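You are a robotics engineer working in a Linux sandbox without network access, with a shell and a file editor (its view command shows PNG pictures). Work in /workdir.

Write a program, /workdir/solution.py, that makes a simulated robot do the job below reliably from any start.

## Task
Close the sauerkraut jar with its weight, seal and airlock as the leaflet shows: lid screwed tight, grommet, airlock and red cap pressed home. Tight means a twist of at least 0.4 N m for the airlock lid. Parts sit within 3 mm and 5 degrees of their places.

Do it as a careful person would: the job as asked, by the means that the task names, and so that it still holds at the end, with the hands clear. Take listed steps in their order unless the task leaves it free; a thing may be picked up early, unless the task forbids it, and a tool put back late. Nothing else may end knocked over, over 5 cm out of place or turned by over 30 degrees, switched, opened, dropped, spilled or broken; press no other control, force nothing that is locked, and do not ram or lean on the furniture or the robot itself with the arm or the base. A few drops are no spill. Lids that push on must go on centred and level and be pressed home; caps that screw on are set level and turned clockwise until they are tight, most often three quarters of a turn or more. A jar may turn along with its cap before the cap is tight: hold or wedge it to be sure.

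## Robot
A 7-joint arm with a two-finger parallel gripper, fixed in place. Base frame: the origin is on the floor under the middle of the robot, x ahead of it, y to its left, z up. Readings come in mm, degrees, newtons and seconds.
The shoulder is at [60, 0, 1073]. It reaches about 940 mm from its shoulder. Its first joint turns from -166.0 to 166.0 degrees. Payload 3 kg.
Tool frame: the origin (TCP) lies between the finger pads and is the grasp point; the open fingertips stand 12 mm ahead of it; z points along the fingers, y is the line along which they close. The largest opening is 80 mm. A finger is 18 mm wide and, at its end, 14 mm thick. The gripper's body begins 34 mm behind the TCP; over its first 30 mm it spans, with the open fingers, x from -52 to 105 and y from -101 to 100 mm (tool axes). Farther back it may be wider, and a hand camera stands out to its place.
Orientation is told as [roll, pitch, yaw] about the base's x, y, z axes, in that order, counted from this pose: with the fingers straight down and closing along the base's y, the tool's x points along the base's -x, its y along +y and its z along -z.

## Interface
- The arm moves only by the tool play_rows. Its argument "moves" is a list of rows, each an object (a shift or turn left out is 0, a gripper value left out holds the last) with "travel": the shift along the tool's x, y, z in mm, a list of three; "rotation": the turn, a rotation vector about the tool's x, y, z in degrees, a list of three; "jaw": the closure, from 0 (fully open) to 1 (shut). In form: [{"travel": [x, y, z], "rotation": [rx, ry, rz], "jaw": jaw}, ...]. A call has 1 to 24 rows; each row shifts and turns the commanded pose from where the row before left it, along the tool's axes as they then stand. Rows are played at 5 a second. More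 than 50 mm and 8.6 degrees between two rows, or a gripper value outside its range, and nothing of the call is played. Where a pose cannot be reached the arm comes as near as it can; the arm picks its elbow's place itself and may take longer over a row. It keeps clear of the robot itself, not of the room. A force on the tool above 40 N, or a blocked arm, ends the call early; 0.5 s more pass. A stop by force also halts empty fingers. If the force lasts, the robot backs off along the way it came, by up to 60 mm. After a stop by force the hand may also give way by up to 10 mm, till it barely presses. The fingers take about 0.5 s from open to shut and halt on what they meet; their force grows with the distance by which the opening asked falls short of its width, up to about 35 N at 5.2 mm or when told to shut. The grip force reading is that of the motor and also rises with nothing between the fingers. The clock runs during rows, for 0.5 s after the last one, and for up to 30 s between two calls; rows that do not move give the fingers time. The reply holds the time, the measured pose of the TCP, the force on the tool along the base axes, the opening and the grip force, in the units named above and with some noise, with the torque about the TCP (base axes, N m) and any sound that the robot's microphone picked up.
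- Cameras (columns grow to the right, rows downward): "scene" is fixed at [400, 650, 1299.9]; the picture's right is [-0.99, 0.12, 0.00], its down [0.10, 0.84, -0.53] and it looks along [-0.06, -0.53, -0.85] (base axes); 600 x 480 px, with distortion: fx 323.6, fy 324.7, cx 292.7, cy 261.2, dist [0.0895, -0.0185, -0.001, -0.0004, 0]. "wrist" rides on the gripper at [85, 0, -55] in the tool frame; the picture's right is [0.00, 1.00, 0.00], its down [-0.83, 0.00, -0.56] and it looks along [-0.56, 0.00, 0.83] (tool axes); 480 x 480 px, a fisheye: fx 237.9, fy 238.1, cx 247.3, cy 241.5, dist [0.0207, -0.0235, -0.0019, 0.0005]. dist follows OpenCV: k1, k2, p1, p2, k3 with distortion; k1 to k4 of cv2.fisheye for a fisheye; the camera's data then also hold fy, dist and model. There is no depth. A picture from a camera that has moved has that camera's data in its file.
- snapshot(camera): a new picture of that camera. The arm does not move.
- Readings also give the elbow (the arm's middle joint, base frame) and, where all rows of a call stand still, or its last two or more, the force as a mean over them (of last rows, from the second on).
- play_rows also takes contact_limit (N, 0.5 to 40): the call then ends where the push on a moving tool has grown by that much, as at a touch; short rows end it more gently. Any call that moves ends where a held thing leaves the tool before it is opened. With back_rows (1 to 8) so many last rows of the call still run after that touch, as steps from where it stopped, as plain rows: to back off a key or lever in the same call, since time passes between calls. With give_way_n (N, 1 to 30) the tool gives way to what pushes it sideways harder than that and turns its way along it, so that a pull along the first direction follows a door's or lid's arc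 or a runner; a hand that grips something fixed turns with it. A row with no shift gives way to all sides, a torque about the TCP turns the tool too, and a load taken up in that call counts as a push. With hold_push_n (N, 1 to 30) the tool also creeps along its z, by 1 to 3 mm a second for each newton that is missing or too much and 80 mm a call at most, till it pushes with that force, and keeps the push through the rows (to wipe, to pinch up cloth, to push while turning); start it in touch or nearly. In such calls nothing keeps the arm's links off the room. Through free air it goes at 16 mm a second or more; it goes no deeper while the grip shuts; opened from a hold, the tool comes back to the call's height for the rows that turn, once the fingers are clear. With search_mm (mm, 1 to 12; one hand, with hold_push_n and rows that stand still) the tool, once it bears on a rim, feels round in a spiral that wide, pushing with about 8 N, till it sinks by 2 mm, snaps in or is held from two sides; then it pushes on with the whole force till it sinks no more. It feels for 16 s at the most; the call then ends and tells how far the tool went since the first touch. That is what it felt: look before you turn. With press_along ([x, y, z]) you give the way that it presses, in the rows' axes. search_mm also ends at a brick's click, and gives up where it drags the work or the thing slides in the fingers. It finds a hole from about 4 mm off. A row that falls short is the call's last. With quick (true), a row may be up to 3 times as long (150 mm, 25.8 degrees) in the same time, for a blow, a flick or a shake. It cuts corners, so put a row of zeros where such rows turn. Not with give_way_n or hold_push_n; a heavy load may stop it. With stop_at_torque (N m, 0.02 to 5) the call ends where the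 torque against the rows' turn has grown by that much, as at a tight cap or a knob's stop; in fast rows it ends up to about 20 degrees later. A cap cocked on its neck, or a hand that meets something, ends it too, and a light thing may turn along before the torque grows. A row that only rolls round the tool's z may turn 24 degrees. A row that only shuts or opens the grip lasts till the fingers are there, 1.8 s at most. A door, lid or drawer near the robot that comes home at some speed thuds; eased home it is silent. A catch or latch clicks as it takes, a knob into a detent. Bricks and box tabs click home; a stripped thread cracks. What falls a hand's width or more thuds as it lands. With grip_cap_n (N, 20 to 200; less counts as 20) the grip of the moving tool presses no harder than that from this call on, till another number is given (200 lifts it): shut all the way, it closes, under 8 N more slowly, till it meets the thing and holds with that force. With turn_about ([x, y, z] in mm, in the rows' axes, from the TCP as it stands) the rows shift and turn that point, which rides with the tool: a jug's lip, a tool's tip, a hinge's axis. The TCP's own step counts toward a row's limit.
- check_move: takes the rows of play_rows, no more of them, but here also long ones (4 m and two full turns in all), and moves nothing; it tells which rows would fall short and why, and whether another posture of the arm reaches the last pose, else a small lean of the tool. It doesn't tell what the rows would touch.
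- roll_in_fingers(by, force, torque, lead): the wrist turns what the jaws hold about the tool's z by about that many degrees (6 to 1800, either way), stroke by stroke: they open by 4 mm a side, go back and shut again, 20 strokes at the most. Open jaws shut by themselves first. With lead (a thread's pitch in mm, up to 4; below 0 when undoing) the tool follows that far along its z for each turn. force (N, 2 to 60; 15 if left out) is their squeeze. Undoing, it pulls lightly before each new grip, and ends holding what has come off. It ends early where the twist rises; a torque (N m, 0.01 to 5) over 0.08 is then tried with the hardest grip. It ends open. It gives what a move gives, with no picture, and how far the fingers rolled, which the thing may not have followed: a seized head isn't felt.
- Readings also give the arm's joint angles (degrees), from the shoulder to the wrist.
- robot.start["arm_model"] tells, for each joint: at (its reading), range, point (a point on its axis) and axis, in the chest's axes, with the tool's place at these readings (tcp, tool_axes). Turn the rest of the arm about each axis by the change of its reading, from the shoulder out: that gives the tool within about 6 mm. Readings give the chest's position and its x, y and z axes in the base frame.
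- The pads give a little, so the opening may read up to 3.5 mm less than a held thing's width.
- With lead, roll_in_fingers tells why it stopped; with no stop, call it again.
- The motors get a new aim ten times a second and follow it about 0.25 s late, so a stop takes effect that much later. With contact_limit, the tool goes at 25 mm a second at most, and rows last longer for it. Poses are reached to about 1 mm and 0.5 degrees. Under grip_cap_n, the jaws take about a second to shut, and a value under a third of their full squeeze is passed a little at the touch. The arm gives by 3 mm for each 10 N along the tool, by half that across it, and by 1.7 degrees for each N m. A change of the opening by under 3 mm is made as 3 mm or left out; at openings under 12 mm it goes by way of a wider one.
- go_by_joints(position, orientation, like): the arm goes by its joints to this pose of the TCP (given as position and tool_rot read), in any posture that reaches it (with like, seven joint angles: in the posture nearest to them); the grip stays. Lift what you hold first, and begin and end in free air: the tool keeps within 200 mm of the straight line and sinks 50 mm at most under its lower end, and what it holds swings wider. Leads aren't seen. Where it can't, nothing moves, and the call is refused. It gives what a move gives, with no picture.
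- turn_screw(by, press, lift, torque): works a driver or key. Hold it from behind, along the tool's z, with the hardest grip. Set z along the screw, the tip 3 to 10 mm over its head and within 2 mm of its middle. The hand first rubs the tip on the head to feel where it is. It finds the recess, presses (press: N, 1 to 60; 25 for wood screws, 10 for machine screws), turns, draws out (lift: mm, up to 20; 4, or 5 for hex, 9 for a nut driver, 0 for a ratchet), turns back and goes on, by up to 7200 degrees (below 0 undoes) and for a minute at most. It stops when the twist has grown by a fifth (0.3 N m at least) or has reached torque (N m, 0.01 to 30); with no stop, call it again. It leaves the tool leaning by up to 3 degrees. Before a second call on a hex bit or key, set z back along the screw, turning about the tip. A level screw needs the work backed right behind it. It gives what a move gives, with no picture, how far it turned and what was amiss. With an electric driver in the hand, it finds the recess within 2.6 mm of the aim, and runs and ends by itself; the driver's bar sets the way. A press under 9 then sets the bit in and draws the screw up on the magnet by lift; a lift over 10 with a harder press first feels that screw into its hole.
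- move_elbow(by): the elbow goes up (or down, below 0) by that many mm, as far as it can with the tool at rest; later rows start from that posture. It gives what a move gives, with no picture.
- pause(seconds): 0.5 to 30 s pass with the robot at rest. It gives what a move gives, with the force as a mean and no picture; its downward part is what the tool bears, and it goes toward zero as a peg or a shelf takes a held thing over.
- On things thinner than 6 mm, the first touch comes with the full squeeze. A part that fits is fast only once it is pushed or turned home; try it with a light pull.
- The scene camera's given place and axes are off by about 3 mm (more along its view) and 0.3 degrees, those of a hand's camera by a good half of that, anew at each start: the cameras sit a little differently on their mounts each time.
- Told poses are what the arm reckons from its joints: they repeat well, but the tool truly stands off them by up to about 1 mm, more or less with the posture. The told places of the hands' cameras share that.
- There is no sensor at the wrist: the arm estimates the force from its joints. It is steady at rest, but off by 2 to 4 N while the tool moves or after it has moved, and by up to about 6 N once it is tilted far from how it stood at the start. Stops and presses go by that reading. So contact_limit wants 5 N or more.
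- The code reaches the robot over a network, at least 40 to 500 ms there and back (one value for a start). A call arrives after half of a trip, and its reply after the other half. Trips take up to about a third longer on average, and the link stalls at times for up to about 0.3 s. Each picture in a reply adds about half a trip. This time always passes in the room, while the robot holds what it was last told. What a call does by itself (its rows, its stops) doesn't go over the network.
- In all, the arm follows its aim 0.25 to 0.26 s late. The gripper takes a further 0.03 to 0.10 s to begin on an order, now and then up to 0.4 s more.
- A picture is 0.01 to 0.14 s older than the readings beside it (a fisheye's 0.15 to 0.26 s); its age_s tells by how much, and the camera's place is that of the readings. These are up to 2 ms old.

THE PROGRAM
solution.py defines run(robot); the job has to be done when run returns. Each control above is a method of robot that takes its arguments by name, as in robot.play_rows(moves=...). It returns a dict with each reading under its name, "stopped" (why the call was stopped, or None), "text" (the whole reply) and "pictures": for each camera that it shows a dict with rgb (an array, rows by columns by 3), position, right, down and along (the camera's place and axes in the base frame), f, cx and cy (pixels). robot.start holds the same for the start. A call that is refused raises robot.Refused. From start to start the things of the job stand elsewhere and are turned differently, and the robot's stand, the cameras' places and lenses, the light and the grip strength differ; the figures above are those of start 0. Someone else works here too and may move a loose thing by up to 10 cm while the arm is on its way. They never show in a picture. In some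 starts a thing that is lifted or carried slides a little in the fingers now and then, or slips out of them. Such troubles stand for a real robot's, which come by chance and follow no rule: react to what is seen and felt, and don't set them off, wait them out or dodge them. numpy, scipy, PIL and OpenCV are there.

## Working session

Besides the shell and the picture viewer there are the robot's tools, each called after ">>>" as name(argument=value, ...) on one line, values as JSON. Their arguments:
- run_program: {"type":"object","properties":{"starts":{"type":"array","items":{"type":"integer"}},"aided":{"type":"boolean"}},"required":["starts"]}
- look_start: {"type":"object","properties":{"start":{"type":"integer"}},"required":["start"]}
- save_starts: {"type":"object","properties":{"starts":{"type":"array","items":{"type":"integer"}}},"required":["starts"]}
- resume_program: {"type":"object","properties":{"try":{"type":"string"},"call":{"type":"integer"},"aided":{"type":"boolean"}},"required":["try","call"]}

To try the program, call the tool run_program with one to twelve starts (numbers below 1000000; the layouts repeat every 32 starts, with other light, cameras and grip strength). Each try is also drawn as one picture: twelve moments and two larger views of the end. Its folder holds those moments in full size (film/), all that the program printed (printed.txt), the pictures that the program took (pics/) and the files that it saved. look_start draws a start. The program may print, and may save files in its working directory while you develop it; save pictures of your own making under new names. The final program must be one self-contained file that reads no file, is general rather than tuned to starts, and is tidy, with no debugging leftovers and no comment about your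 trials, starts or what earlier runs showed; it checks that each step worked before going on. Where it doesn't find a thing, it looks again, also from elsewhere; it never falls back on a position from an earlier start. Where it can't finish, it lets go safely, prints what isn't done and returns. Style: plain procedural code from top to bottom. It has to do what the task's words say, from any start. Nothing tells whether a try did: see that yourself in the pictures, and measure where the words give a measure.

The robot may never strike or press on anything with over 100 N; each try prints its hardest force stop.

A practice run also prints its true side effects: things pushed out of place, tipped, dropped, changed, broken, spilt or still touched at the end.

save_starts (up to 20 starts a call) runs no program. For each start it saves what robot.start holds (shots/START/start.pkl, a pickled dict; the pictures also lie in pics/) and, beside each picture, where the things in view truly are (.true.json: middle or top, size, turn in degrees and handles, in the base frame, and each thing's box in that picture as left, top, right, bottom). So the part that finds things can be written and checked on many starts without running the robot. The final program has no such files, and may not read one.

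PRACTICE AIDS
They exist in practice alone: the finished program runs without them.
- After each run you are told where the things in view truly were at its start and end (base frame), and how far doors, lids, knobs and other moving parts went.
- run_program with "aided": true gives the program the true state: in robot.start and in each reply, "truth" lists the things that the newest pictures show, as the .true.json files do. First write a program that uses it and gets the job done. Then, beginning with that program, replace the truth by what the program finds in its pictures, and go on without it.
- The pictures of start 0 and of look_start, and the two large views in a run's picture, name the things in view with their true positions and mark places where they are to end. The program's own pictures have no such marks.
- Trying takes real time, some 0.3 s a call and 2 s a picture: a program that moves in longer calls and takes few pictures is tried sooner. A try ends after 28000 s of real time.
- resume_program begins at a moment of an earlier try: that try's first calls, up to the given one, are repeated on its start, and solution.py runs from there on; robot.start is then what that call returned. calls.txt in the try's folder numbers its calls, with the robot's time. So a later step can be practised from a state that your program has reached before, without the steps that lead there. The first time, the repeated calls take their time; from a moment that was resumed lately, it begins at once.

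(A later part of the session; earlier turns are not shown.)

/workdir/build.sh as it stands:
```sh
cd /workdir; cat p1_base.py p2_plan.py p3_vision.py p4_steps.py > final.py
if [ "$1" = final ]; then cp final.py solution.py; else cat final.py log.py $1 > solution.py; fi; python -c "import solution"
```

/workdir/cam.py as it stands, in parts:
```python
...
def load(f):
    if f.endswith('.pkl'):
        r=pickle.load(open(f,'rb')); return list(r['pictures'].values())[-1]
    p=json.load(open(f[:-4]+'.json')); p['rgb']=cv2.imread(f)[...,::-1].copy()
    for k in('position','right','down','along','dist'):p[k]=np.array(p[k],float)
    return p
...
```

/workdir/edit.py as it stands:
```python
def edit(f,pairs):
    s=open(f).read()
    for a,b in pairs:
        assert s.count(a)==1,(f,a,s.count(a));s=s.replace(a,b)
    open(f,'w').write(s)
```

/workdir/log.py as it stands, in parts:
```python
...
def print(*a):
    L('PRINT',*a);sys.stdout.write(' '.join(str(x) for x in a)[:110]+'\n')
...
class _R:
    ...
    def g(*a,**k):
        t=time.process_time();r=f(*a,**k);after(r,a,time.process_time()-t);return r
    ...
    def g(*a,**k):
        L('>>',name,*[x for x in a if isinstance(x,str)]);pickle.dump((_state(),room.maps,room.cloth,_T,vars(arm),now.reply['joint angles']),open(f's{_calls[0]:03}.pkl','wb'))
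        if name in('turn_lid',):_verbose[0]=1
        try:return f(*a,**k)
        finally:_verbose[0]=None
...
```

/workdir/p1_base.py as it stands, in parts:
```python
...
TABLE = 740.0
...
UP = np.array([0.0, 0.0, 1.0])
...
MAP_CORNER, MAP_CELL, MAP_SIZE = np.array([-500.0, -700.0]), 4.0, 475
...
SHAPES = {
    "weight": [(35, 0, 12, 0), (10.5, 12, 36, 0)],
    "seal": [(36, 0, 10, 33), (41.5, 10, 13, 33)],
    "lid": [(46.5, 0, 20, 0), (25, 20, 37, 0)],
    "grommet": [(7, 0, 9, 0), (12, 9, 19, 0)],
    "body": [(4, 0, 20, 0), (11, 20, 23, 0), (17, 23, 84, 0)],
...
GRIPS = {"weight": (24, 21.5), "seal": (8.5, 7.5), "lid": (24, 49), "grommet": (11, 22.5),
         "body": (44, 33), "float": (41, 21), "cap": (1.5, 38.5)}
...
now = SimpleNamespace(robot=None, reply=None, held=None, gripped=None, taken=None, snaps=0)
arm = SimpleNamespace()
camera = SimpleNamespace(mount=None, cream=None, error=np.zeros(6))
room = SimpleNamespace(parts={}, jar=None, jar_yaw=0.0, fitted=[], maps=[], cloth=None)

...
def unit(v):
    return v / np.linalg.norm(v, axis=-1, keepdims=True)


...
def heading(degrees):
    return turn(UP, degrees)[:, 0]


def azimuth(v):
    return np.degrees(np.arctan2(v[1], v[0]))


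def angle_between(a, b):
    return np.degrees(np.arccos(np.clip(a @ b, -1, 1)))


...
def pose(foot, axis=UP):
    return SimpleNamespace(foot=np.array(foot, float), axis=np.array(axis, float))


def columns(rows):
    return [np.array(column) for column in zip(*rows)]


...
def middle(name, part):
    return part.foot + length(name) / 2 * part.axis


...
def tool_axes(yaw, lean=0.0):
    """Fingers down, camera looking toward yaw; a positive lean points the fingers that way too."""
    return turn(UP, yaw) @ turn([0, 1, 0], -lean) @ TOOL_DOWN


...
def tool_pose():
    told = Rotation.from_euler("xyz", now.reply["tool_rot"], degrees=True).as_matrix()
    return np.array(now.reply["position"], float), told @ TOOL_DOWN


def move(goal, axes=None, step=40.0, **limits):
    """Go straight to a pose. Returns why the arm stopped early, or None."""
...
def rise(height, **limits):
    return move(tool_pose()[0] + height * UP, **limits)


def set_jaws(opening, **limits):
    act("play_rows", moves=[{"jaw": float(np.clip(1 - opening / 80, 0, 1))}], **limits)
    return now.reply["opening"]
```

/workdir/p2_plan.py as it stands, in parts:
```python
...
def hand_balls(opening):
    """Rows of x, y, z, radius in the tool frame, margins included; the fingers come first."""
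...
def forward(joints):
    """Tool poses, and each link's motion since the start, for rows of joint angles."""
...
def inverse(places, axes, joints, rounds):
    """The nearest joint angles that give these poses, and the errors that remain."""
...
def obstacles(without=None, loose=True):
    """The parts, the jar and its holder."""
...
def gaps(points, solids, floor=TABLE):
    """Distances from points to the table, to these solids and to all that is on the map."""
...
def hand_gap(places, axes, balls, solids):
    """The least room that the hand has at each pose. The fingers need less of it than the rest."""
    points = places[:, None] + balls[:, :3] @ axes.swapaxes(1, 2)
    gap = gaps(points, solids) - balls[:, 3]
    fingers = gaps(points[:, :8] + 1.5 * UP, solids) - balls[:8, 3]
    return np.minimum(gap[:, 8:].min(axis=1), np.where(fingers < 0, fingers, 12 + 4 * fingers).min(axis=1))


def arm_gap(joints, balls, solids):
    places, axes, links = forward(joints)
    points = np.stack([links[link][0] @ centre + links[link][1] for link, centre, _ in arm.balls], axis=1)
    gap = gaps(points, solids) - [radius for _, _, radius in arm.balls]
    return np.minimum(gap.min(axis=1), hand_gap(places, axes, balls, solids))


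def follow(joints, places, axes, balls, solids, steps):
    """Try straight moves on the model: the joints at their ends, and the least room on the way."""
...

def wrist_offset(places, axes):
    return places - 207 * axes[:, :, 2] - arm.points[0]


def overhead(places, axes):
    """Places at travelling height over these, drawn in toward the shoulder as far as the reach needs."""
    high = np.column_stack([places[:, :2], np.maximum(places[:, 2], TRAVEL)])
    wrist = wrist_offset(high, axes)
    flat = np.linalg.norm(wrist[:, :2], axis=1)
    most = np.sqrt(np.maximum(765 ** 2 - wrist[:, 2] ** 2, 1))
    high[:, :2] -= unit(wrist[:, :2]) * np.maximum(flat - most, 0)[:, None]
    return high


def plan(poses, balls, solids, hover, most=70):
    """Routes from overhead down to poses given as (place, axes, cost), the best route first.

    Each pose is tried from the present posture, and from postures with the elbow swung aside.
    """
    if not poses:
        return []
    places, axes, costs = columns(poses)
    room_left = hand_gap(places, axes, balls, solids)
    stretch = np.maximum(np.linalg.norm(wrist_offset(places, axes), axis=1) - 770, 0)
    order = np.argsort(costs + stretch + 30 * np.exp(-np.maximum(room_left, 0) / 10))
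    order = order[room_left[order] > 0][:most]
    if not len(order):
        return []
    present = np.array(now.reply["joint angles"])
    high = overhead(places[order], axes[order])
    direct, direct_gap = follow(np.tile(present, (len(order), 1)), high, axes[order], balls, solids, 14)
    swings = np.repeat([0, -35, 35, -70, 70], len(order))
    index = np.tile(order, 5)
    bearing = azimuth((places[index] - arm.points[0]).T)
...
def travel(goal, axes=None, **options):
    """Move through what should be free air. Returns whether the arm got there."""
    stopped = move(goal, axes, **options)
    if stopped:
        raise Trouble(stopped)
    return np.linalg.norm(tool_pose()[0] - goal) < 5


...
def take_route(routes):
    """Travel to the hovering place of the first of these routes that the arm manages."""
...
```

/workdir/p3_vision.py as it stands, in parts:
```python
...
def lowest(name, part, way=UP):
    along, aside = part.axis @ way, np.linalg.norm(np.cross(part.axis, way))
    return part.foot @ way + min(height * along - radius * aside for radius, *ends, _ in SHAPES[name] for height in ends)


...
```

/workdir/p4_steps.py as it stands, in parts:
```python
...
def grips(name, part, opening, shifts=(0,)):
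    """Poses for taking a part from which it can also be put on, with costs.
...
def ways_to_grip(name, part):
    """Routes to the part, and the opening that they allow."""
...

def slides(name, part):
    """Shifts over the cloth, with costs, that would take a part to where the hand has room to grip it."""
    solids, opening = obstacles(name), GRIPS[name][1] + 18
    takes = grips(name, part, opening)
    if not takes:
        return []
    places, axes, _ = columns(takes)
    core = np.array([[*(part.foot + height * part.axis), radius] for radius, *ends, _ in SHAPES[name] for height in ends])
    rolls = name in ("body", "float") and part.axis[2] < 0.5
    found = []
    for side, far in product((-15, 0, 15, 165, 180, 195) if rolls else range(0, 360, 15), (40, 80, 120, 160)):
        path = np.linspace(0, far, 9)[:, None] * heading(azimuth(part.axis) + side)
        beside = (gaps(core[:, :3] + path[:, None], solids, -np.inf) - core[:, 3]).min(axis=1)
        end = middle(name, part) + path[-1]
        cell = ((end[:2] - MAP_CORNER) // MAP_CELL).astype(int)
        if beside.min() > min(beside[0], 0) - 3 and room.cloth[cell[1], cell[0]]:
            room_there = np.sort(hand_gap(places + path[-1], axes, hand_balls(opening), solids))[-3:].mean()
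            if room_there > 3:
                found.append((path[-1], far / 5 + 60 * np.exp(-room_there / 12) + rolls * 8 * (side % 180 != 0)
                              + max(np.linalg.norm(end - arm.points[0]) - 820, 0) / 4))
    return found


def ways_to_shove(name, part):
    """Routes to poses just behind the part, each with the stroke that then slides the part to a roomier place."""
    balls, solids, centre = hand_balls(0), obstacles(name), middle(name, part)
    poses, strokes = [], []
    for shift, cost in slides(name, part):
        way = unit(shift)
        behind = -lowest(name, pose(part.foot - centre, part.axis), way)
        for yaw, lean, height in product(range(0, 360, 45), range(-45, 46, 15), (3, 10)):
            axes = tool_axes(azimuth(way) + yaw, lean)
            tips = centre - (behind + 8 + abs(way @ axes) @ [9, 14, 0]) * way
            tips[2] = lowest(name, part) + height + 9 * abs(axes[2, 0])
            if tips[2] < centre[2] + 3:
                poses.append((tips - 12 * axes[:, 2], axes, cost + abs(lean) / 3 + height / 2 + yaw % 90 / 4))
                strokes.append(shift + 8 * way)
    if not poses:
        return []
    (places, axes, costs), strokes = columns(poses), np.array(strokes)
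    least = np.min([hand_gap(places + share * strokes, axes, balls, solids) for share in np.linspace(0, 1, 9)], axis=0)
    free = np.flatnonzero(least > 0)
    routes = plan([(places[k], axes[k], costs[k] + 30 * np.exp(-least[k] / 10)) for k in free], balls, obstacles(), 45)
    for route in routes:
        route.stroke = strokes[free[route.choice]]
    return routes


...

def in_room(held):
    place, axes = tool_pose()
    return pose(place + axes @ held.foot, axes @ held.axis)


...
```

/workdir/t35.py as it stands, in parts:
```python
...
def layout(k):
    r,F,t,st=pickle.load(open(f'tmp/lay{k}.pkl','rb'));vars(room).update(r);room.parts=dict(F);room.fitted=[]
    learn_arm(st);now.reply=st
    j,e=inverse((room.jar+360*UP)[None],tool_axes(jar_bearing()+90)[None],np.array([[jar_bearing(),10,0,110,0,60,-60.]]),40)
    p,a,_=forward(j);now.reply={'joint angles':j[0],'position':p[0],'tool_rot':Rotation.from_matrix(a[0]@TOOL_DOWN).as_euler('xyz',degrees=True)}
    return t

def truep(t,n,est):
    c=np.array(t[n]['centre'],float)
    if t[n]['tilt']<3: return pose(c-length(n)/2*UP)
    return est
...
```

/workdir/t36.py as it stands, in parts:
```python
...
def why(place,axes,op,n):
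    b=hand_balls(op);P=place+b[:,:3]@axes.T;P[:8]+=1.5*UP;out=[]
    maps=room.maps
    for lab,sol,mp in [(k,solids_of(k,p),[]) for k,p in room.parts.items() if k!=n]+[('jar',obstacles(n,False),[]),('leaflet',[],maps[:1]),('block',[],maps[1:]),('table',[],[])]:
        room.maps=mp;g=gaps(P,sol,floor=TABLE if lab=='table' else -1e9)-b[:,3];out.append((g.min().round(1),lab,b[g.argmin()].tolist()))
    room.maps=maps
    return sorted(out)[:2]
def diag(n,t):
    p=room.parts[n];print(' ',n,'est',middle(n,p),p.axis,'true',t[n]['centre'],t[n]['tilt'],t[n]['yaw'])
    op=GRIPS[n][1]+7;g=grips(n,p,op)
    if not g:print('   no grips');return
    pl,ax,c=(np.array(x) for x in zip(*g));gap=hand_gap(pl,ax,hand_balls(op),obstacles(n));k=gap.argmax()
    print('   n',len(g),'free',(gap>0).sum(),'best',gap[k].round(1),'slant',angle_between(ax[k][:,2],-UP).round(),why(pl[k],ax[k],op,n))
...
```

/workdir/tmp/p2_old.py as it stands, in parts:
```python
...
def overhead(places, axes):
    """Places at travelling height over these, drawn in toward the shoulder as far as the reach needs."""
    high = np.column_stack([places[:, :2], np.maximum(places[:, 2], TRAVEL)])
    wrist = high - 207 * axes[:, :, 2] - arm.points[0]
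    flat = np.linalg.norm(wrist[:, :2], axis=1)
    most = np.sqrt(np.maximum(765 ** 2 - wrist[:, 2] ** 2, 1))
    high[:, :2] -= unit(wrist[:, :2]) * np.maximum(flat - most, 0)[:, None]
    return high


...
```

```bash
cd /workdir; cat > t38.py <<'E'
from t36 import *
def upto(k,name):
    t=layout(k)
    for n in SHAPES:room.parts[n]=truep(t,n,room.parts[n])
    for n in SHAPES:
        if n==name:return t,room.parts[n]
        room.fitted.append(n);room.parts.pop(n)
if __name__=='__main__':
  for k,n in((0,'body'),(2,'grommet'),(14,'lid'),(17,'body'),(6,'grommet')):
    t,p=upto(k,n);print(k,room.jar,now.reply['joint angles']);diag(n,t)
    print('   slides',[(s.round()[:2].tolist(),round(c)) for s,c in sorted(slides(n,p),key=lambda x:x[1])[:6]])
    r,op=ways_to_grip(n,p)
    if r:print('   grip',r[0].place,r[0].axes[:,2],r[0].axes[:,0],why(r[0].place,r[0].axes,op,n))
E
python t38.py
```

```text
0 [645. 200. 740.] [ 16.9  11.2   2.1  99.8  -0.4  69.1 -89.7]
  body est [736.5 291.7 759.2] [-0.6 -0.8  0.2] true [736.0, 291.0, 760.0] 81 50.0
   n 44 free 1 best 1.5 slant 15.0 [(np.float64(1.5), 'jar', [-40.0, -14.0, -80.0, 17.0]), (np.float64(5.0), 'table', [-3.0, 27.0, 5.0, 7.0])]
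   slides [([25.0, 31.0], 17), ([16.0, 37.0], 24), ([32.0, 24.0], 26), ([50.0, 62.0], 29), ([33.0, 73.0], 35), ([65.0, 47.0], 39)]
2 [491. 421. 740.] [ 42.4   8.3   2.  103.6  -0.3  68.1 -89.8]
  grommet est [599.8 580.5 749.9] [-0.8  0.2  0.5] true [601.0, 581.0, 750.0] 57 -46.0
   n 24 free 0 best -36.0 slant 24.0 [(np.float64(-36.0), 'leaflet', [0.0, 70.0, -76.0, 36.0]), (np.float64(6.0), 'table', [3.0, -21.75, 5.0, 7.0])]
   slides [([-154.0, -42.0], 38), ([81.0, -138.0], 42), ([60.0, -104.0], 42), ([-116.0, -32.0], 44), ([85.0, -84.0], 44), ([104.0, -60.0], 49)]
14 [350. 645. 740.] [ 64.1  29.3   2.3  73.1  -1.2  77.7 -89.4]
  lid est [362. 796. 758.] [0. 0. 1.] true [362.0, 796.0, 758.0] 0 176.0
   n 264 free 148 best 49.5 slant 8.0 [(np.float64(25.7), 'table', [3.0, -35.0, 5.0, 7.0]), (np.float64(49.5), 'jar', [-40.0, 14.0, -80.0, 17.0])]
   slides [([-28.0, -28.0], 26), ([-20.0, -35.0], 26), ([-35.0, -20.0], 26), ([-39.0, -10.0], 27), ([20.0, -35.0], 28), ([-40.0, 0.0], 28)]
17 [595. 100. 740.] [  8.9  -1.8   1.7 116.3   0.1  65.5 -90. ]
  body est [683.   48.7 757. ] [ 0. -1.  0.] true [683.0, 50.0, 757.0] 90 93.0
   n 38 free 0 best -5.4 slant 45.0 [(np.float64(-5.4), 'jar', [3.0, -27.0, 5.0, 7.0]), (np.float64(4.2), 'block', [0.0, 81.0, -54.0, 25.0])]
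   slides [([2.0, -40.0], 17), ([3.0, -80.0], 21), ([12.0, -38.0], 25), ([5.0, -120.0], 29), ([24.0, -76.0], 29), ([6.0, -160.0], 37)]
   grip [684.1  22.3 762.9] [-0.3  0.1 -1. ] [ 0.  -1.  -0.1] [(np.float64(5.3), 'table', [3.0, -27.0, 5.0, 7.0]), (np.float64(6.2), 'jar', [-3.0, 27.0, 5.0, 7.0])]
6 [595. 100. 740.] [  8.9  -1.8   1.7 116.4   0.1  65.4 -90. ]
  grommet est [612.  27. 757.] [0. 0. 1.] true [612.0, 27.0, 757.0] 0 90.0
   n 264 free 0 best -1.1 slant 30.0 [(np.float64(-1.1), 'jar', [-3.0, -21.75, 5.0, 7.0]), (np.float64(14.2), 'table', [93.0, 0.0, -65.0, 29.0])]
   slides [([-10.0, -39.0], 14), ([-0.0, -40.0], 14), ([10.0, -39.0], 14), ([20.0, -35.0], 14), ([-20.0, -35.0], 14), ([28.0, -28.0], 15)]
```

```bash
cd /workdir; python - <<'E'
from edit import edit
s=open('p4_steps.py').read()
a=s.index('def slides(');b=s.index('def ways_to_shove')
s=s[:a]+'''def slides(name, part):
    """Shifts over the cloth, with costs, that would give the hand more room to grip a part."""
    solids, opening = obstacles(name), GRIPS[name][1] + 18
    takes = grips(name, part, opening)
    if not takes:
        return []
    places, axes, _ = columns(takes)
    core = np.array([[*(part.foot + height * part.axis), radius] for radius, *ends, _ in SHAPES[name] for height in ends])
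    rolling = 30 * (name in ("body", "float") and part.axis[2] < 0.5)
    found = []
    for side, far in product(range(0, 360, 15), (40, 80, 120, 160)):
        path = np.linspace(0, far, 9)[:, None] * heading(azimuth(part.axis) + side)
        beside = (gaps(core[:, :3] + path[:, None], solids, -np.inf) - core[:, 3]).min(axis=1)
        end = middle(name, part) + path[-1]
        cell = ((end[:2] - MAP_CORNER) // MAP_CELL).astype(int)
        if beside.min() > min(beside[0], 0) - 3 and room.cloth[cell[1], cell[0]]:
            room_there = np.sort(hand_gap(places + path[-1], axes, hand_balls(opening), solids))[-3:].mean()
            remote = max(np.linalg.norm(end - arm.points[0]) - 820, 0)
            found.append((path[-1], far / 5 + 2 * max(25 - room_there, 0) + rolling * abs(heading(side)[1]) + remote / 4))
    return found


'''+s[b:]
open('p4_steps.py','w').write(s)
E
sh build.sh; cat > t39.py <<'E'
from t38 import *
for k,n in((0,'body'),(2,'grommet'),(14,'lid'),(17,'body'),(6,'grommet'),(29,'body')):
    t,p=upto(k,n);t0=time.time();r=ways_to_shove(n,p);print(k,n,len(r),f'{time.time()-t0:.1f}s')
    for x in r[:1]:print('   ',x.stroke,x.place,'cost',round(x.cost),'gap',round(x.gap),x.axes[:,2],x.axes[:,0])
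t,p=upto(14,'lid');op=67;g=grips('lid',p,op);pl,ax,c=columns(g);b=hand_balls(op);so=obstacles('lid');gap=hand_gap(pl,ax,b,so);w=np.linalg.norm(wrist_offset(pl,ax),axis=1)
for k in np.argsort(w):
    if gap[k]>0 and w[k]<815:
        j,e=inverse(pl[k][None],ax[k][None],np.array([[69,60,0,50,0,60,-60. if ax[k][:,0]@heading(69)<0 else 0]]),60)
        print(round(w[k]),gap[k].round(),ax[k][:,2],ax[k][:,0],j[0],e,arm_gap(j,b,so))
E
python t39.py
```

```text
0 body 78 4.9s
    [-17.2  44.8   0. ] [760.  239.2 763.1] cost 62 gap 17 [-0.2 -0.1 -1. ] [ 0.9  0.3 -0.3]
2 grommet 0 2.3s
14 lid 11 3.1s
    [ 46.4 -12.4   0. ] [295.  810.7 763.4] cost 101 gap 4 [ 0.1  0.2 -1. ] [0.2 0.9 0.3]
17 body 207 3.1s
    [  1.9 -48.    0. ] [686.4 112.9 764.9] cost 64 gap 6 [-0.5 -0.  -0.9] [ 0.9  0.  -0.5]
6 grommet 27 2.7s
    [-128.    0.    0.] [646.   21.  765.4] cost 69 gap 6 [ 0.   0.5 -0.9] [-0.  -0.9 -0.5]
29 body 48 2.3s
    [-66.3  57.8   0. ] [726.4 386.5 761.8] cost 39 gap 20 [ 0.  0. -1.] [ 0.8 -0.7  0. ]
779 1.0 [ 0.1  0.4 -0.9] [0.2 0.9 0.4] [ 95.1  92.6 -69.6  45.5  88.5  53.4 116. ] [121.8] [-23.7]
780 6.0 [ 0.2  0.3 -0.9] [0.5 0.8 0.4] [  59.8   76.    19.2   48.2  -32.3   37.3 -156.4] [0.] [-39.6]
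795 3.0 [-0.1  0.4 -0.9] [-0.2  0.9  0.4] [ 80.   85.7 -39.8  33.5  63.3  54.8 116. ] [24.9] [-27.1]
804 15.0 [ 0.1  0.2 -1. ] [0.2 0.9 0.3] [ 83.5  91.9 -59.4  27.7  67.8  59.5 116. ] [161.6] [-20.5]
804 18.0 [ 0.1  0.2 -1. ] [0.5 0.8 0.3] [  69.3   82.9    0.9   30.3   -4.1   51.7 -168.5] [3.3] [-22.9]
807 15.0 [ 0.   0.3 -1. ] [0.  1.  0.3] [ 84.3  83.4 -41.7  39.   55.3  55.2 116. ] [115.] [-19.4]
808 2.0 [ 0.2  0.2 -1. ] [-0.7 -0.7 -0.3] [72.2 87.6 -8.  21.5  1.3 57.3 27.2] [8.1] [-17.]
808 7.0 [ 0.2  0.2 -1. ] [0.7 0.7 0.3] [  71.9   79.6   -4.6   36.    -2.7   50.5 -151.8] [7.1] [-17.8]
814 17.0 [-0.1  0.3 -1. ] [-0.2  0.9  0.3] [ 75.3  79.8 -19.5  36.9  33.4  54.7 116. ] [74.5] [-15.1]
```

```bash
cd /workdir; cat > t40.py <<'E'
from t38 import *
n='grommet';t,part=upto(2,n);print(t['leaflet'],t['seal'])
balls, solids, centre = hand_balls(0), obstacles(n), middle(n, part)
out=[]
for shift,cost in slides(n,part):
    way=unit(shift);behind=-lowest(n,pose(part.foot-centre,part.axis),way);P=[]
    for yaw, lean, height in product(range(0, 360, 45), range(-45, 46, 15), (3, 10)):
        axes = tool_axes(azimuth(way) + yaw, lean)
        tips = centre - (behind + 8 + abs(way @ axes) @ [9, 14, 0]) * way
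        tips[2] = lowest(n, part) + height + 9 * abs(axes[2, 0])
        P.append((tips - 12 * axes[:, 2], axes,tips[2]-centre[2]))
    pl,ax,h=columns(P);g=np.array([hand_gap(pl+s*(shift+8*way),ax,balls,solids) for s in np.linspace(0,1,9)]);k=g.min(0).argmax()
    out.append((g.min(0)[k].round(1),shift.round()[:2],round(cost),h[k].round(),g[:,k].argmin(),ax[k][:,2],why(pl[k]+g[:,k].argmin()/8*(shift+8*way),ax[k],0,n)))
for o in sorted(out,key=lambda o:-o[0])[:8]:print(*o)
E
python t40.py
```

```text
{'name': 'airlock leaflet', 'centre': [456.0, 780.0, 873.0], 'size': [420.0, 193.0, 265.0], 'yaw': -37.0, 'tilt': 0, 'foot_top_z': [740.0, 1005.0]} {'name': 'jar seal', 'centre': [651.0, 554.0, 746.0], 'size': [83.0, 83.0, 13.0], 'yaw': -59.0, 'tilt': 0, 'foot_top_z': [740.0, 753.0]}
8.1 [-39. -11.] 111 5.0 1 [-0.6  0.4 -0.7] [(np.float64(8.1), 'leaflet', [93.0, 0.0, -65.0, 29.0]), (np.float64(12.7), 'table', [-3.0, -7.0, 5.0, 7.0])]
6.3 [39. 11.] 147 5.0 0 [-0.6  0.4 -0.7] [(np.float64(6.3), 'leaflet', [0.0, 81.0, -54.0, 25.0]), (np.float64(10.9), 'jar', [0.0, -81.0, -54.0, 25.0])]
6.3 [77. 21.] 154 5.0 0 [-0.6  0.4 -0.7] [(np.float64(6.3), 'leaflet', [0.0, 81.0, -54.0, 25.0]), (np.float64(10.9), 'jar', [0.0, -81.0, -54.0, 25.0])]
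6.3 [116.  32.] 151 5.0 0 [-0.6  0.4 -0.7] [(np.float64(6.3), 'leaflet', [0.0, 81.0, -54.0, 25.0]), (np.float64(10.9), 'jar', [0.0, -81.0, -54.0, 25.0])]
6.3 [154.  42.] 125 5.0 0 [-0.6  0.4 -0.7] [(np.float64(6.3), 'leaflet', [0.0, 81.0, -54.0, 25.0]), (np.float64(10.9), 'jar', [0.0, -81.0, -54.0, 25.0])]
4.7 [40.  0.] 145 5.0 0 [-0.5  0.5 -0.7] [(np.float64(1.7), 'leaflet', [3.0, 7.0, 5.0, 7.0]), (np.float64(4.7), 'jar', [0.0, -81.0, -54.0, 25.0])]
4.7 [80.  0.] 139 5.0 0 [-0.5  0.5 -0.7] [(np.float64(1.7), 'leaflet', [3.0, 7.0, 5.0, 7.0]), (np.float64(4.7), 'jar', [0.0, -81.0, -54.0, 25.0])]
0.5 [-28. -28.] 107 4.0 8 [-0.   0.5 -0.9] [(np.float64(0.5), 'jar', [93.0, 0.0, -65.0, 29.0]), (np.float64(4.7), 'table', [93.0, 0.0, -65.0, 29.0])]
```

```bash
cd /workdir; python - <<'E'
s=open('p4_steps.py').read()
a=s.index('def ways_to_shove(');b=s.index('def in_room(')
s=s[:a]+'''def touches(name, part, way):
    """Poses from which the shut fingers can move a part this way: behind it, or on the brim of a flat one."""
    centre, (radius, _, top, _) = middle(name, part), max(SHAPES[name])
    behind = -lowest(name, pose(part.foot - centre, part.axis), way)
    found = []
    for yaw, lean in product(range(0, 360, 45), range(-45, 46, 15)):
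        axes = tool_axes(azimuth(way) + yaw, lean)
        lift, cost = 9 * abs(axes[2, 0]) * UP - 12 * axes[:, 2], abs(lean) / 3 + yaw % 90 / 4
        beside = centre - (behind + 8 + abs(way @ axes) @ [9, 14, 0]) * way
        for height in lowest(name, part) + np.array([3, 10]):
            if height < centre[2] + 3:
                found.append((np.array([*beside[:2], height]) + lift, axes, cost + height - TABLE, False))
        if radius >= 20 and part.axis[2] > 0.95:
            brim = part.foot + (top + 3) * UP + (radius - 8) * way
            found.append((brim + lift, axes, cost + 30, True))
    return found


def ways_to_shove(name, part):
    """Routes to the part, each with a stroke that then slides it to a roomier place."""
    balls, solids = hand_balls(0), obstacles(name)
    options = [(place, axes, cost + extra, drags, shift) for shift, cost in slides(name, part)
               for place, axes, extra, drags in touches(name, part, unit(shift))]
    if not options:
        return []
    places, axes, costs, drags, shifts = columns(options)
    least = np.min([hand_gap(places + share * shifts, axes, balls, solids) for share in np.linspace(0, 1, 9)], axis=0)
    free = np.flatnonzero(least > 0)
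    routes = plan([(places[k], axes[k], costs[k] + 30 * np.exp(-least[k] / 10)) for k in free], balls, obstacles(), 45, 250)
    for route in routes:
        route.shift, route.drags = shifts[free[route.choice]], drags[free[route.choice]]
    if routes:
        joints, ends, axes = columns([(route.joints, route.place + route.shift, route.axes) for route in routes])
        routes = [route for route, gap in zip(routes, follow(joints, ends, axes, balls, solids, 8)[1]) if gap > 0]
    return routes


def shove(name, part):
    """Slide a part that cannot be gripped where it lies."""
    route = take_route(ways_to_shove(name, part))
    set_jaws(0)
    travel(route.place, route.axes, step=5, contact_limit=7)
    if route.drags:
        rise(-7, step=2, contact_limit=6)
        move(tool_pose()[0] + route.shift, step=5, hold_push_n=6, press_along=(-route.axes[2]).tolist())
    else:
        move(route.place + route.shift + 8 * unit(route.shift), step=5, contact_limit=10)
    room.parts[name] = pose(part.foot + (tool_pose()[0] - route.place) * [1, 1, 0], part.axis)
    move(tool_pose()[0] + (10 * UP if route.drags else -5 * unit(route.shift)), step=5)


'''+s[b:]
s=s.replace("- 820, 0)\n","- 780, 0)\n")
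open('p4_steps.py','w').write(s)
E
sh build.sh; cat > t39.py <<'E'
from t38 import *
for k,n in((0,'body'),(2,'grommet'),(14,'lid'),(17,'body'),(6,'grommet'),(29,'body')):
    t,p=upto(k,n)
    for it in range(4):
        t0=time.time();r=ways_to_shove(n,p);print(k,n,len(r),f'{time.time()-t0:.1f}s',end=' ')
        if not r:print();break
        x=r[0];print('   ',x.shift,x.drags,x.place,'cost',round(x.cost),'gap',round(x.gap),x.axes[:,2],x.axes[:,0])
        p=room.parts[n]=pose(p.foot+x.shift,p.axis);r,op=ways_to_grip(n,p)
        if r:print('      then grip gap',r[0].gap.round());break
E
python t39.py
```

```text
0 body 219 8.0s     [-14.3  37.3   0. ] False [760.  239.2 763.1] cost 72 gap 17 [-0.2 -0.1 -1. ] [ 0.9  0.3 -0.3]
      then grip gap 14.0
2 grommet 0 3.4s 
14 lid 0 4.7s 
17 body 133 3.3s     [  1.6 -40.    0. ] False [686.4 112.9 764.9] cost 69 gap 6 [-0.5 -0.  -0.9] [ 0.9  0.  -0.5]
      then grip gap 13.0
6 grommet 59 4.4s     [-120.    0.    0.] False [646.   21.  772.4] cost 76 gap 9 [ 0.   0.5 -0.9] [-0.  -0.9 -0.5]
      then grip gap 15.0
29 body 114 4.1s     [-60.3  52.6   0. ] False [728.5 384.6 756.7] cost 56 gap 18 [-0.2  0.2 -1. ] [ 0.7 -0.6 -0.3]
      then grip gap 11.0
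```

```bash
cd /workdir; cat > t41.py <<'E'
from t38 import *
def armwhy(j,n):
    places, axes, links = forward(j[None]);out=[]
    maps=room.maps
    P=np.array([links[l][0][0]@c+links[l][1][0] for l,c,_ in arm.balls]);R=np.array([r for _,_,r in arm.balls])
    for lab,sol,mp in [('jar',obstacles(n,False),[]),('leaflet',[],maps[:1]),('block',[],maps[1:]),('table',[],[])]:
        room.maps=mp;g=gaps(P,sol,floor=TABLE if lab=='table' else -1e9)-R;out.append((float(g.min().round(1)),lab,int(g.argmin())))
    room.maps=maps
    return sorted(out)[0]
def best_ik(pl,ax,balls,solids):
    N=len(pl);res=[]
    for sw in (0,-40,40,-80,80):
      for j5 in (0,-60,60):
        bearing=azimuth((pl-arm.points[0]).T);roll=(bearing-azimuth(ax[:,:,1].T)+90+225)%360-225
        seeds=np.column_stack([bearing-.4*sw,0*roll+60,0*roll+sw,0*roll+60,0*roll+j5-.6*sw,0*roll+55,roll])
        j,e=inverse(pl,ax,seeds,40);g=np.where((e<2)&(j[:,3]>28),arm_gap(j,balls,solids),-100);res.append((g,j))
    G=np.array([r[0] for r in res]);J=np.array([r[1] for r in res]);k=G.argmax(0)
    return G[k,np.arange(N)],J[k,np.arange(N)]
if __name__=='__main__':
 for k,n in((2,'grommet'),(14,'lid')):
    t,part=upto(k,n);balls, solids = hand_balls(0), obstacles(n)
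    options = [(place, axes, cost + extra, drags, shift) for shift, cost in slides(n, part) for place, axes, extra, drags in touches(n, part, unit(shift))]
    places, axes, costs, drags, shifts = columns(options)
    least = np.min([hand_gap(places + share * shifts, axes, balls, solids) for share in np.linspace(0, 1, 9)], axis=0)
    free=np.flatnonzero((least>0)&(hand_gap(places,axes,balls,obstacles())>0)&(np.linalg.norm(wrist_offset(places,axes),axis=1)<810));print(k,len(places),(least>0).sum(),len(free))
    g,J=best_ik(places[free],axes[free],balls,solids)
    for i in np.argsort(-g)[:10]:print(' ',g[i].round(),drags[free[i]],shifts[free[i]],round(costs[free[i]]),axes[free[i]][:,2],axes[free[i]][:,0],J[i].round(),armwhy(J[i],n))
E
python t41.py
```

```text
2 5600 21 6
  5.0 False [80.   0.4  0. ] 184 [-0.5  0.5 -0.7] [-0.5  0.5  0.7] [ 45.  75. -12.  49.  60.  75.  59.] (5.3, 'jar', 10)
  5.0 False [40.   0.2  0. ] 191 [-0.5  0.5 -0.7] [-0.5  0.5  0.7] [ 45.  75. -12.  49.  60.  75.  59.] (5.3, 'jar', 10)
  -4.0 False [-38.6 -10.5   0. ] 140 [-0.1  0.5 -0.9] [ 0.2 -0.8 -0.5] [ 58.  79. -38.  49.  77.  61. -95.] (-4.3, 'jar', 10)
  -7.0 False [-38.6 -10.5   0. ] 145 [-0.2  0.7 -0.7] [-0.2  0.7  0.7] [ 55.  76. -31.  54.  89.  61.  72.] (-7.3, 'jar', 10)
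  -8.0 False [-38.6 -10.5   0. ] 138 [-0.2  0.7 -0.7] [-0.2  0.7  0.7] [ 54.  77. -31.  53.  89.  61.  72.] (-7.8, 'jar', 10)
  -22.0 False [-28.2 -28.4   0. ] 147 [-0.   0.5 -0.9] [ 0.  -0.9 -0.5] [ 65.  76. -38.  57.  80.  50. -84.] (-21.7, 'jar', 10)
14 5376 1328 21
  14.0 False [34.6 20.   0. ] 73 [ 0.2 -0.1 -1. ] [-0.9  0.2 -0.3] [ 87.  83. -35.  34.  21.  67.  89.] (44.5, 'jar', 14)
  9.0 False [34.6 20.   0. ] 66 [ 0.2 -0.1 -1. ] [-0.9  0.2 -0.3] [ 80.  82. -13.  32.  -2.  67.  94.] (36.2, 'jar', 10)
  4.0 False [ 38.6 -10.4   0. ] 56 [ 0.1  0.2 -1. ] [0.2 0.9 0.3] [  82.   84.  -25.   33.   30.   51. -188.] (11.7, 'jar', 10)
  1.0 False [40.  0.  0.] 58 [ 0.   0.3 -1. ] [0.  1.  0.3] [  79.   73.  -11.   51.   20.   43. -206.] (1.8, 'jar', 10)
  1.0 False [28.3 28.3  0. ] 58 [ 0.  0. -1.] [-0.7  0.7  0. ] [ 81.  75. -21.  46.  23.  62. 109.] (0.7, 'jar', 14)
  1.0 False [34.6 20.   0. ] 68 [ 0.  0. -1.] [0.3 1.  0. ] [  89.   94.  -75.   29.   78.   79. -194.] (16.5, 'jar', 14)
  -2.0 False [28.3 28.3  0. ] 51 [ 0.  0. -1.] [-0.7  0.7  0. ] [ 83.  77. -26.  44.  28.  63. 108.] (-1.7, 'jar', 14)
  -30.0 False [38.6 10.4  0. ] 60 [-0.1  0.3 -1. ] [-0.2  0.9  0.3] [  56.   72.   27.   58.  -24.   42. -206.] (-30.0, 'jar', 10)
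  -100.0 True [28.3 28.3  0. ] 89 [ 0.4  0.4 -0.9] [-0.6 -0.6 -0.5] [ 75.  84. -15.  35.  -1.  35.  33.] (-47.0, 'jar', 10)
  -100.0 False [34.6 20.   0. ] 57 [ 0.  0. -1.] [-0.5  0.9  0. ] [ 83.  86. -37.  29.  40.  71. 116.] (12.1, 'jar', 10)
```

```bash
cd /workdir; cat > t42.py <<'E'
from t41 import *
t,part=upto(14,'lid');n='lid';solids=obstacles(n)
for lab,h,sh,op in(('grip',24,0,56),('grip shift',24,8,56),('high',30,8,56),('top',40,17,0)):
    balls=hand_balls(op);P=[]
    for yaw,lean in product(range(0,360,15),np.arange(7.5,31,3.75)):
      for sg in(1,-1):
        a=tool_axes(yaw,sg*lean);d=heading(yaw)*-sg if op else -heading(69)
        P.append((part.foot+(h+abs(a[2])@[9,0,12])*UP+sh*d,a))
    pl,ax=columns(P);free=np.flatnonzero((hand_gap(pl,ax,balls,solids)>-5)&(np.linalg.norm(wrist_offset(pl,ax),axis=1)<808))
    g,J=best_ik(pl[free],ax[free],balls,solids);print(lab,len(free))
    for i in np.argsort(-g)[:3]:print(' ',g[i].round(),ax[free[i]][:,2],angle_between(ax[free[i]][:,2],-UP).round(),ax[free[i]][:,0],J[i].round(),armwhy(J[i],n))
E
python t42.py
```

```text
grip 14
  -14.0 [ 0.2  0.2 -0.9] 19.0 [0.7 0.7 0.3] [  85.   91.  -55.   30.   53.   55. -162.] (-13.7, 'jar', 10)
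  -14.0 [ 0.2  0.3 -0.9] 23.0 [0.5 0.8 0.4] [  97.   96.  -76.   45.   88.   54. -190.] (-14.1, 'jar', 10)
  -16.0 [ 0.2  0.3 -0.9] 19.0 [0.5 0.8 0.3] [  91.   96.  -77.   36.   84.   59. -185.] (-15.9, 'jar', 10)
grip shift 11
  -11.0 [ 0.2  0.3 -0.9] 19.0 [0.5 0.8 0.3] [  96.   96.  -77.   44.   88.   59. -189.] (-11.0, 'jar', 10)
  -11.0 [ 0.2  0.3 -0.9] 23.0 [0.5 0.8 0.4] [ 100.   96.  -77.   50.   91.   54. -192.] (-11.1, 'jar', 11)
  -12.0 [ 0.1  0.2 -1. ] 15.0 [0.5 0.8 0.3] [  90.   96.  -78.   33.   84.   63. -184.] (-11.9, 'jar', 10)
high 13
  -7.0 [ 0.2  0.3 -0.9] 23.0 [0.5 0.8 0.4] [ 101.   95.  -77.   51.   90.   54. -192.] (-6.5, 'jar', 11)
  -7.0 [ 0.1  0.2 -1. ] 15.0 [0.5 0.8 0.3] [  91.   95.  -78.   35.   85.   64. -185.] (-6.8, 'jar', 10)
  -7.0 [ 0.2  0.3 -0.9] 19.0 [0.5 0.8 0.3] [  97.   95.  -77.   45.   88.   59. -189.] (-7.0, 'jar', 10)
top 14
  7.0 [ 0.1  0.2 -1. ] 11.0 [0.5 0.8 0.2] [  90.   94.  -78.   35.   83.   69. -185.] (7.4, 'jar', 10)
  6.0 [ 0.1  0.2 -1. ] 11.0 [0.3 0.9 0.2] [  90.   93.  -77.   36.   85.   69. -201.] (5.5, 'jar', 10)
  5.0 [ 0.1  0.2 -1. ] 15.0 [0.5 0.8 0.3] [  97.   93.  -77.   46.   86.   64. -190.] (4.8, 'jar', 14)
```

```bash
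cd /workdir; python - <<'E'
import pickle,glob,numpy as np
for k in list(range(0,8))+[14]+list(range(32,40)):
    s=pickle.load(open(f'shots/{k}/start.pkl','rb'));print(k,s['chest position'],end='; ')
print()
for s in (110,102,103,104,128,130):
    r=pickle.load(open(glob.glob(f'runs/01[567]_start{s}/j0.pkl')[0],'rb'));T=pickle.load(open(glob.glob(f'runs/01[567]_start{s}/T.pkl')[0],'rb'))[0]
    print(s,r['reply']['chest position'],{k:v['centre'][:2] for k,v in T.items() if k in('lid','grommet','body')})
import json
for k in (14,6,38,7,39,0,32,2,34):
    t=json.load(open(glob.glob(f'shots/{k}/pics/*scene.true.json')[0]));t=t if isinstance(t,list) else t.get('things',t)
    print(k,{x['name'].split()[-1]:(x['centre'],x['tilt']) for x in t if x['name'].split()[-1] in('lid','grommet','body')})
E
```

```text
0 [0.0, 0.1, 1073.2]; 1 [0.2, -0.1, 1072.9]; 2 [0.1, 0.1, 1073.0]; 3 [0.0, 0.1, 1073.0]; 4 [0.1, 0.2, 1073.0]; 5 [0.1, -0.1, 1073.1]; 6 [0.2, -0.1, 1073.1]; 7 [0.0, -0.1, 1073.1]; 14 [-0.0, 0.1, 1072.9]; 32 [0.0, -0.1, 1073.2]; 33 [0.0, -0.0, 1073.2]; 34 [-0.1, -0.0, 1073.1]; 35 [-0.1, -0.0, 1073.0]; 36 [-0.1, 0.0, 1073.0]; 37 [-0.0, 0.1, 1073.0]; 38 [-0.0, -0.2, 1073.1]; 39 [0.0, 0.0, 1072.9]; 
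110 [0.1, 0.1, 1072.9] {'lid': [362.0, 796.0], 'grommet': [237.0, 631.0], 'body': [500.0, 652.0]}
102 [-0.2, 0.1, 1072.9] {'lid': [638.0, -138.0], 'grommet': [612.0, 27.0], 'body': [800.0, -203.0]}
103 [-0.1, -0.1, 1073.1] {'lid': [602.0, -20.0], 'grommet': [840.0, 68.0], 'body': [746.0, 223.0]}
104 [-0.3, -0.0, 1073.0] {'lid': [599.0, -197.0], 'grommet': [861.0, -145.0], 'body': [814.0, 63.0]}
128 [0.0, -0.1, 1073.0] {'lid': [648.0, -45.0], 'grommet': [722.0, 192.0], 'body': [736.0, 291.0]}
130 [0.2, 0.2, 1073.0] {'lid': [868.0, 325.0], 'grommet': [601.0, 581.0], 'body': [653.0, 304.0]}
14 {'lid': ([362.0, 796.0, 758.0], 0), 'grommet': ([237.0, 631.0, 749.0], 0), 'body': ([500.0, 652.0, 757.0], 90)}
6 {'lid': ([638.0, -138.0, 758.0], 0), 'grommet': ([612.0, 26.0, 757.0], 0), 'body': ([800.0, -203.0, 757.0], 90)}
38 {'lid': ([638.0, -138.0, 758.0], 0), 'grommet': ([612.0, 27.0, 757.0], 0), 'body': ([800.0, -203.0, 757.0], 90)}
7 {'lid': ([602.0, -20.0, 758.0], 0), 'grommet': ([840.0, 68.0, 749.0], 0), 'body': ([746.0, 223.0, 757.0], 90)}
39 {'lid': ([602.0, -20.0, 758.0], 0), 'grommet': ([840.0, 68.0, 749.0], 0), 'body': ([746.0, 223.0, 757.0], 90)}
0 {'lid': ([648.0, -45.0, 758.0], 0), 'grommet': ([722.0, 192.0, 749.0], 0), 'body': ([736.0, 291.0, 760.0], 81)}
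32 {'lid': ([648.0, -45.0, 758.0], 0), 'grommet': ([722.0, 192.0, 749.0], 0), 'body': ([736.0, 291.0, 760.0], 81)}
2 {'lid': ([868.0, 325.0, 758.0], 0), 'grommet': ([601.0, 581.0, 750.0], 57), 'body': ([653.0, 304.0, 757.0], 90)}
34 {'lid': ([868.0, 325.0, 758.0], 0), 'grommet': ([601.0, 581.0, 750.0], 57), 'body': ([653.0, 304.0, 757.0], 90)}
```

```bash
cd /workdir; python - <<'E'
from edit import edit
s=open('p4_steps.py').read()
a=s.index('def slides(');b=s.index('def in_room(')
s=s[:a]+'''def slides(name, part):
    """Shifts over the cloth, with costs, that would give the hand more room to grip a part."""
    solids, opening = obstacles(name), GRIPS[name][1] + 18
    takes = grips(name, part, opening)
    if not takes:
        return []
    places, axes, _ = columns(takes)
    core = np.array([[*(part.foot + height * part.axis), radius] for radius, *ends, _ in SHAPES[name] for height in ends])
    rolling = 30 * (name in ("body", "float") and part.axis[2] < 0.5)
    found = []
    for side, far in product(range(0, 360, 15), (25, 50, 80, 120, 160)):
        path = np.linspace(0, far, 9)[:, None] * heading(azimuth(part.axis) + side)
        beside = (gaps(core[:, :3] + path[:, None], solids, -np.inf) - core[:, 3]).min(axis=1)
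        cell = (((middle(name, part) + path[-1])[:2] - MAP_CORNER) // MAP_CELL).astype(int)
        if beside.min() > min(beside[0], 0) - 3 and room.cloth[cell[1], cell[0]]:
            there = np.minimum(hand_gap(places + path[-1], axes, hand_balls(opening), solids),
                               wrist_gap(places + path[-1], axes, solids))
            found.append((path[-1], far / 5 + 3 * max(20 - there.max(), 0) + rolling * abs(heading(side)[1])))
    return found


def touches(name, part, ways, opening):
    """Random poses from which a finger can move a part these ways: behind it, or on top of a flat one."""
    count, centre = len(ways), middle(name, part)
    axes = tool_axes(dice.uniform(0, 360, (count, 1)), dice.uniform(-45, 45, (count, 1)))
    finger = abs(np.einsum("ni,nij->nj", ways, axes)) @ [9, 7 if opening else 14, 0]
    tips = centre + (lowest(name, part, ways) - ways @ centre - finger - 8)[:, None] * ways
    tips[:, 2] = dice.uniform(lowest(name, part) + 3, centre[2] + 1, count).clip(max=lowest(name, part) + 12)
    radius, _, top, _ = dice.choice(SHAPES[name], count).T
    drags = (radius >= 20) & (part.axis[2] > 0.95) & (dice.random(count) < 0.5)
    tops = part.foot + (top + 3)[:, None] * UP + (radius - 8)[:, None] * dice.permutation(ways)
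    tips = np.where(drags[:, None], tops, tips) + 9 * abs(axes[:, 2, :1]) * UP
    side = dice.choice([-1, 1], (count, 1)) * (opening / 2 + 7 if opening else 0)
    return tips - 12 * axes[:, :, 2] + side * axes[:, :, 1], axes, drags


def ways_to_shove(name, part):
    """Routes to the part, each with a stroke that then slides it to a roomier place; the best first."""
    solids, found, options = obstacles(name), [], slides(name, part)
    for opening in (0, 80) if options else ():
        shifts, costs = columns([options[k] for k in dice.integers(len(options), size=12000)])
        places, axes, drags = touches(name, part, unit(shifts), opening)
        balls = hand_balls(opening)
        least = np.min([hand_gap(places + share * shifts, axes, balls, solids) for share in (0, 0.5, 1)], axis=0)
        costs += 25 * drags + opening / 8 + 60 * (1 + axes[:, 2, 2]) + 30 * np.exp(-abs(least) / 10)
        free = np.flatnonzero(least > 0)
        routes = plan([(places[k], axes[k], costs[k]) for k in free], balls, obstacles(), 45, 200)
        for route in routes:
            route.shift, route.drags, route.opening = shifts[free[route.choice]], drags[free[route.choice]], opening
        if routes:
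            joints, ends, axes = columns([(route.joints, route.place + route.shift, route.axes) for route in routes])
            found += [route for route, gap in zip(routes, follow(joints, ends, axes, balls, solids, 10)[1]) if gap > 0]
    return sorted(found, key=lambda route: route.cost)


def shove(name, part):
    """Slide a part that cannot be gripped where it lies."""
    route = take_route(ways_to_shove(name, part))
    set_jaws(route.opening)
    travel(route.place, route.axes, step=5, contact_limit=7)
    if route.drags:
        rise(-7, step=2, contact_limit=6)
        move(tool_pose()[0] + route.shift, step=5, hold_push_n=6, press_along=(-route.axes[2]).tolist())
    else:
        move(route.place + route.shift + 8 * unit(route.shift), step=5, contact_limit=10)
    room.parts[name] = pose(part.foot + (tool_pose()[0] - route.place) * [1, 1, 0], part.axis)
    move(tool_pose()[0] + (10 * UP if route.drags else -5 * unit(route.shift)), step=5)


'''+s[b:]
open('p4_steps.py','w').write(s)
edit('p3_vision.py',[('''    along, aside = part.axis @ way, np.linalg.norm(np.cross(part.axis, way))
    return part.foot @ way + min(height * along - radius * aside for radius, *ends, _ in SHAPES[name] for height in ends)
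''','''    along, aside = way @ part.axis, np.linalg.norm(np.cross(way, part.axis), axis=-1)
    rims = [height * along - radius * aside for radius, *ends, _ in SHAPES[name] for height in ends]
    return way @ part.foot + np.min(rims, axis=0)
''')])
edit('p1_base.py',[('arm = SimpleNamespace()\n','arm = SimpleNamespace()\ndice = np.random.default_rng(0)\n')])
edit('p2_plan.py',[('''    stretch = np.maximum(np.linalg.norm(wrist_offset(places, axes), axis=1) - 770, 0)
    order = np.argsort(costs + stretch + 30 * np.exp(-np.maximum(room_left, 0) / 10))
''','''    strain = 3 * np.maximum(15 - wrist_gap(places, axes, solids), 0)
    order = np.argsort(costs + strain + 30 * np.exp(-np.maximum(room_left, 0) / 10))
'''),
('''def wrist_offset(places, axes):
    return places - 207 * axes[:, :, 2] - arm.points[0]


''',''),
('''    wrist = wrist_offset(high, axes)
''','''    wrist = high - 207 * axes[:, :, 2] - arm.points[0]
'''),
('''def arm_gap(joints''','''def wrist_gap(places, axes, solids):
    """A quick estimate of the room, or else the reach, that the wrist has to spare at each pose."""
    along, flange = axes[:, :, 2], places - 207 * axes[:, :, 2]
    wrist = flange + 88 * unit(np.cross(along, np.cross(arm.points[0] - flange, along)))
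    return np.minimum(gaps(wrist, solids) - 59, 717 - np.linalg.norm(wrist - arm.points[0], axis=1))


def arm_gap(joints''')])
E
sh build.sh; sed -i 's/x.shift,x.drags,/x.shift,x.drags,x.opening,/' t39.py; python t39.py
```

```text
0 body 658 8.7s     [-17.9  46.7   0. ] False 0 [759.5 238.9 764.8] cost 53 gap 13 [-0.2 -0.1 -1. ] [ 0.9  0.4 -0.2]
      then grip gap 14.0
2 grommet 7 4.4s     [-21.6 -12.6   0. ] False 80 [603.2 553.2 759.8] cost 226 gap 14 [-0.4  0.2 -0.9] [-0.7  0.5  0.4]
2 grommet 1 4.1s     [21.6 12.6  0. ] False 80 [587.9 525.  759.3] cost 256 gap 0 [-0.1 -0.1 -1. ] [ 0.6  0.8 -0.1]
2 grommet 7 4.2s     [-12.4 -21.7   0. ] False 80 [590.5 563.2 763.2] cost 220 gap 9 [-0.4  0.3 -0.9] [-0.7  0.5  0.5]
2 grommet 57 5.6s     [-25.   -0.1   0. ] False 0 [625.  557.3 763.8] cost 174 gap 15 [-0.1  0.1 -1. ] [ 0.6 -0.8 -0.2]
14 lid 67 7.1s     [-115.9   31.1    0. ] True 80 [304.7 815.3 794. ] cost 97 gap 13 [ 0.2  0.3 -0.9] [-0.5 -0.8 -0.4]
      then grip gap 18.0
17 body 862 7.0s     [  1. -25.   0.] False 0 [685.7 114.  766.8] cost 40 gap 10 [-0.4 -0.1 -0.9] [ 0.9  0.1 -0.4]
      then grip gap 13.0
6 grommet 398 4.9s     [80.  0.  0.] False 80 [622.6   2.5 772.4] cost 52 gap 10 [ 0.2  0.4 -0.9] [-0.4 -0.8 -0.4]
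      then grip gap 14.0
29 body 636 6.8s     [-37.7  32.9   0. ] False 0 [731.3 381.6 764.3] cost 17 gap 25 [-0.   0.1 -1. ] [ 0.2 -1.  -0.1]
      then grip gap 22.0
```

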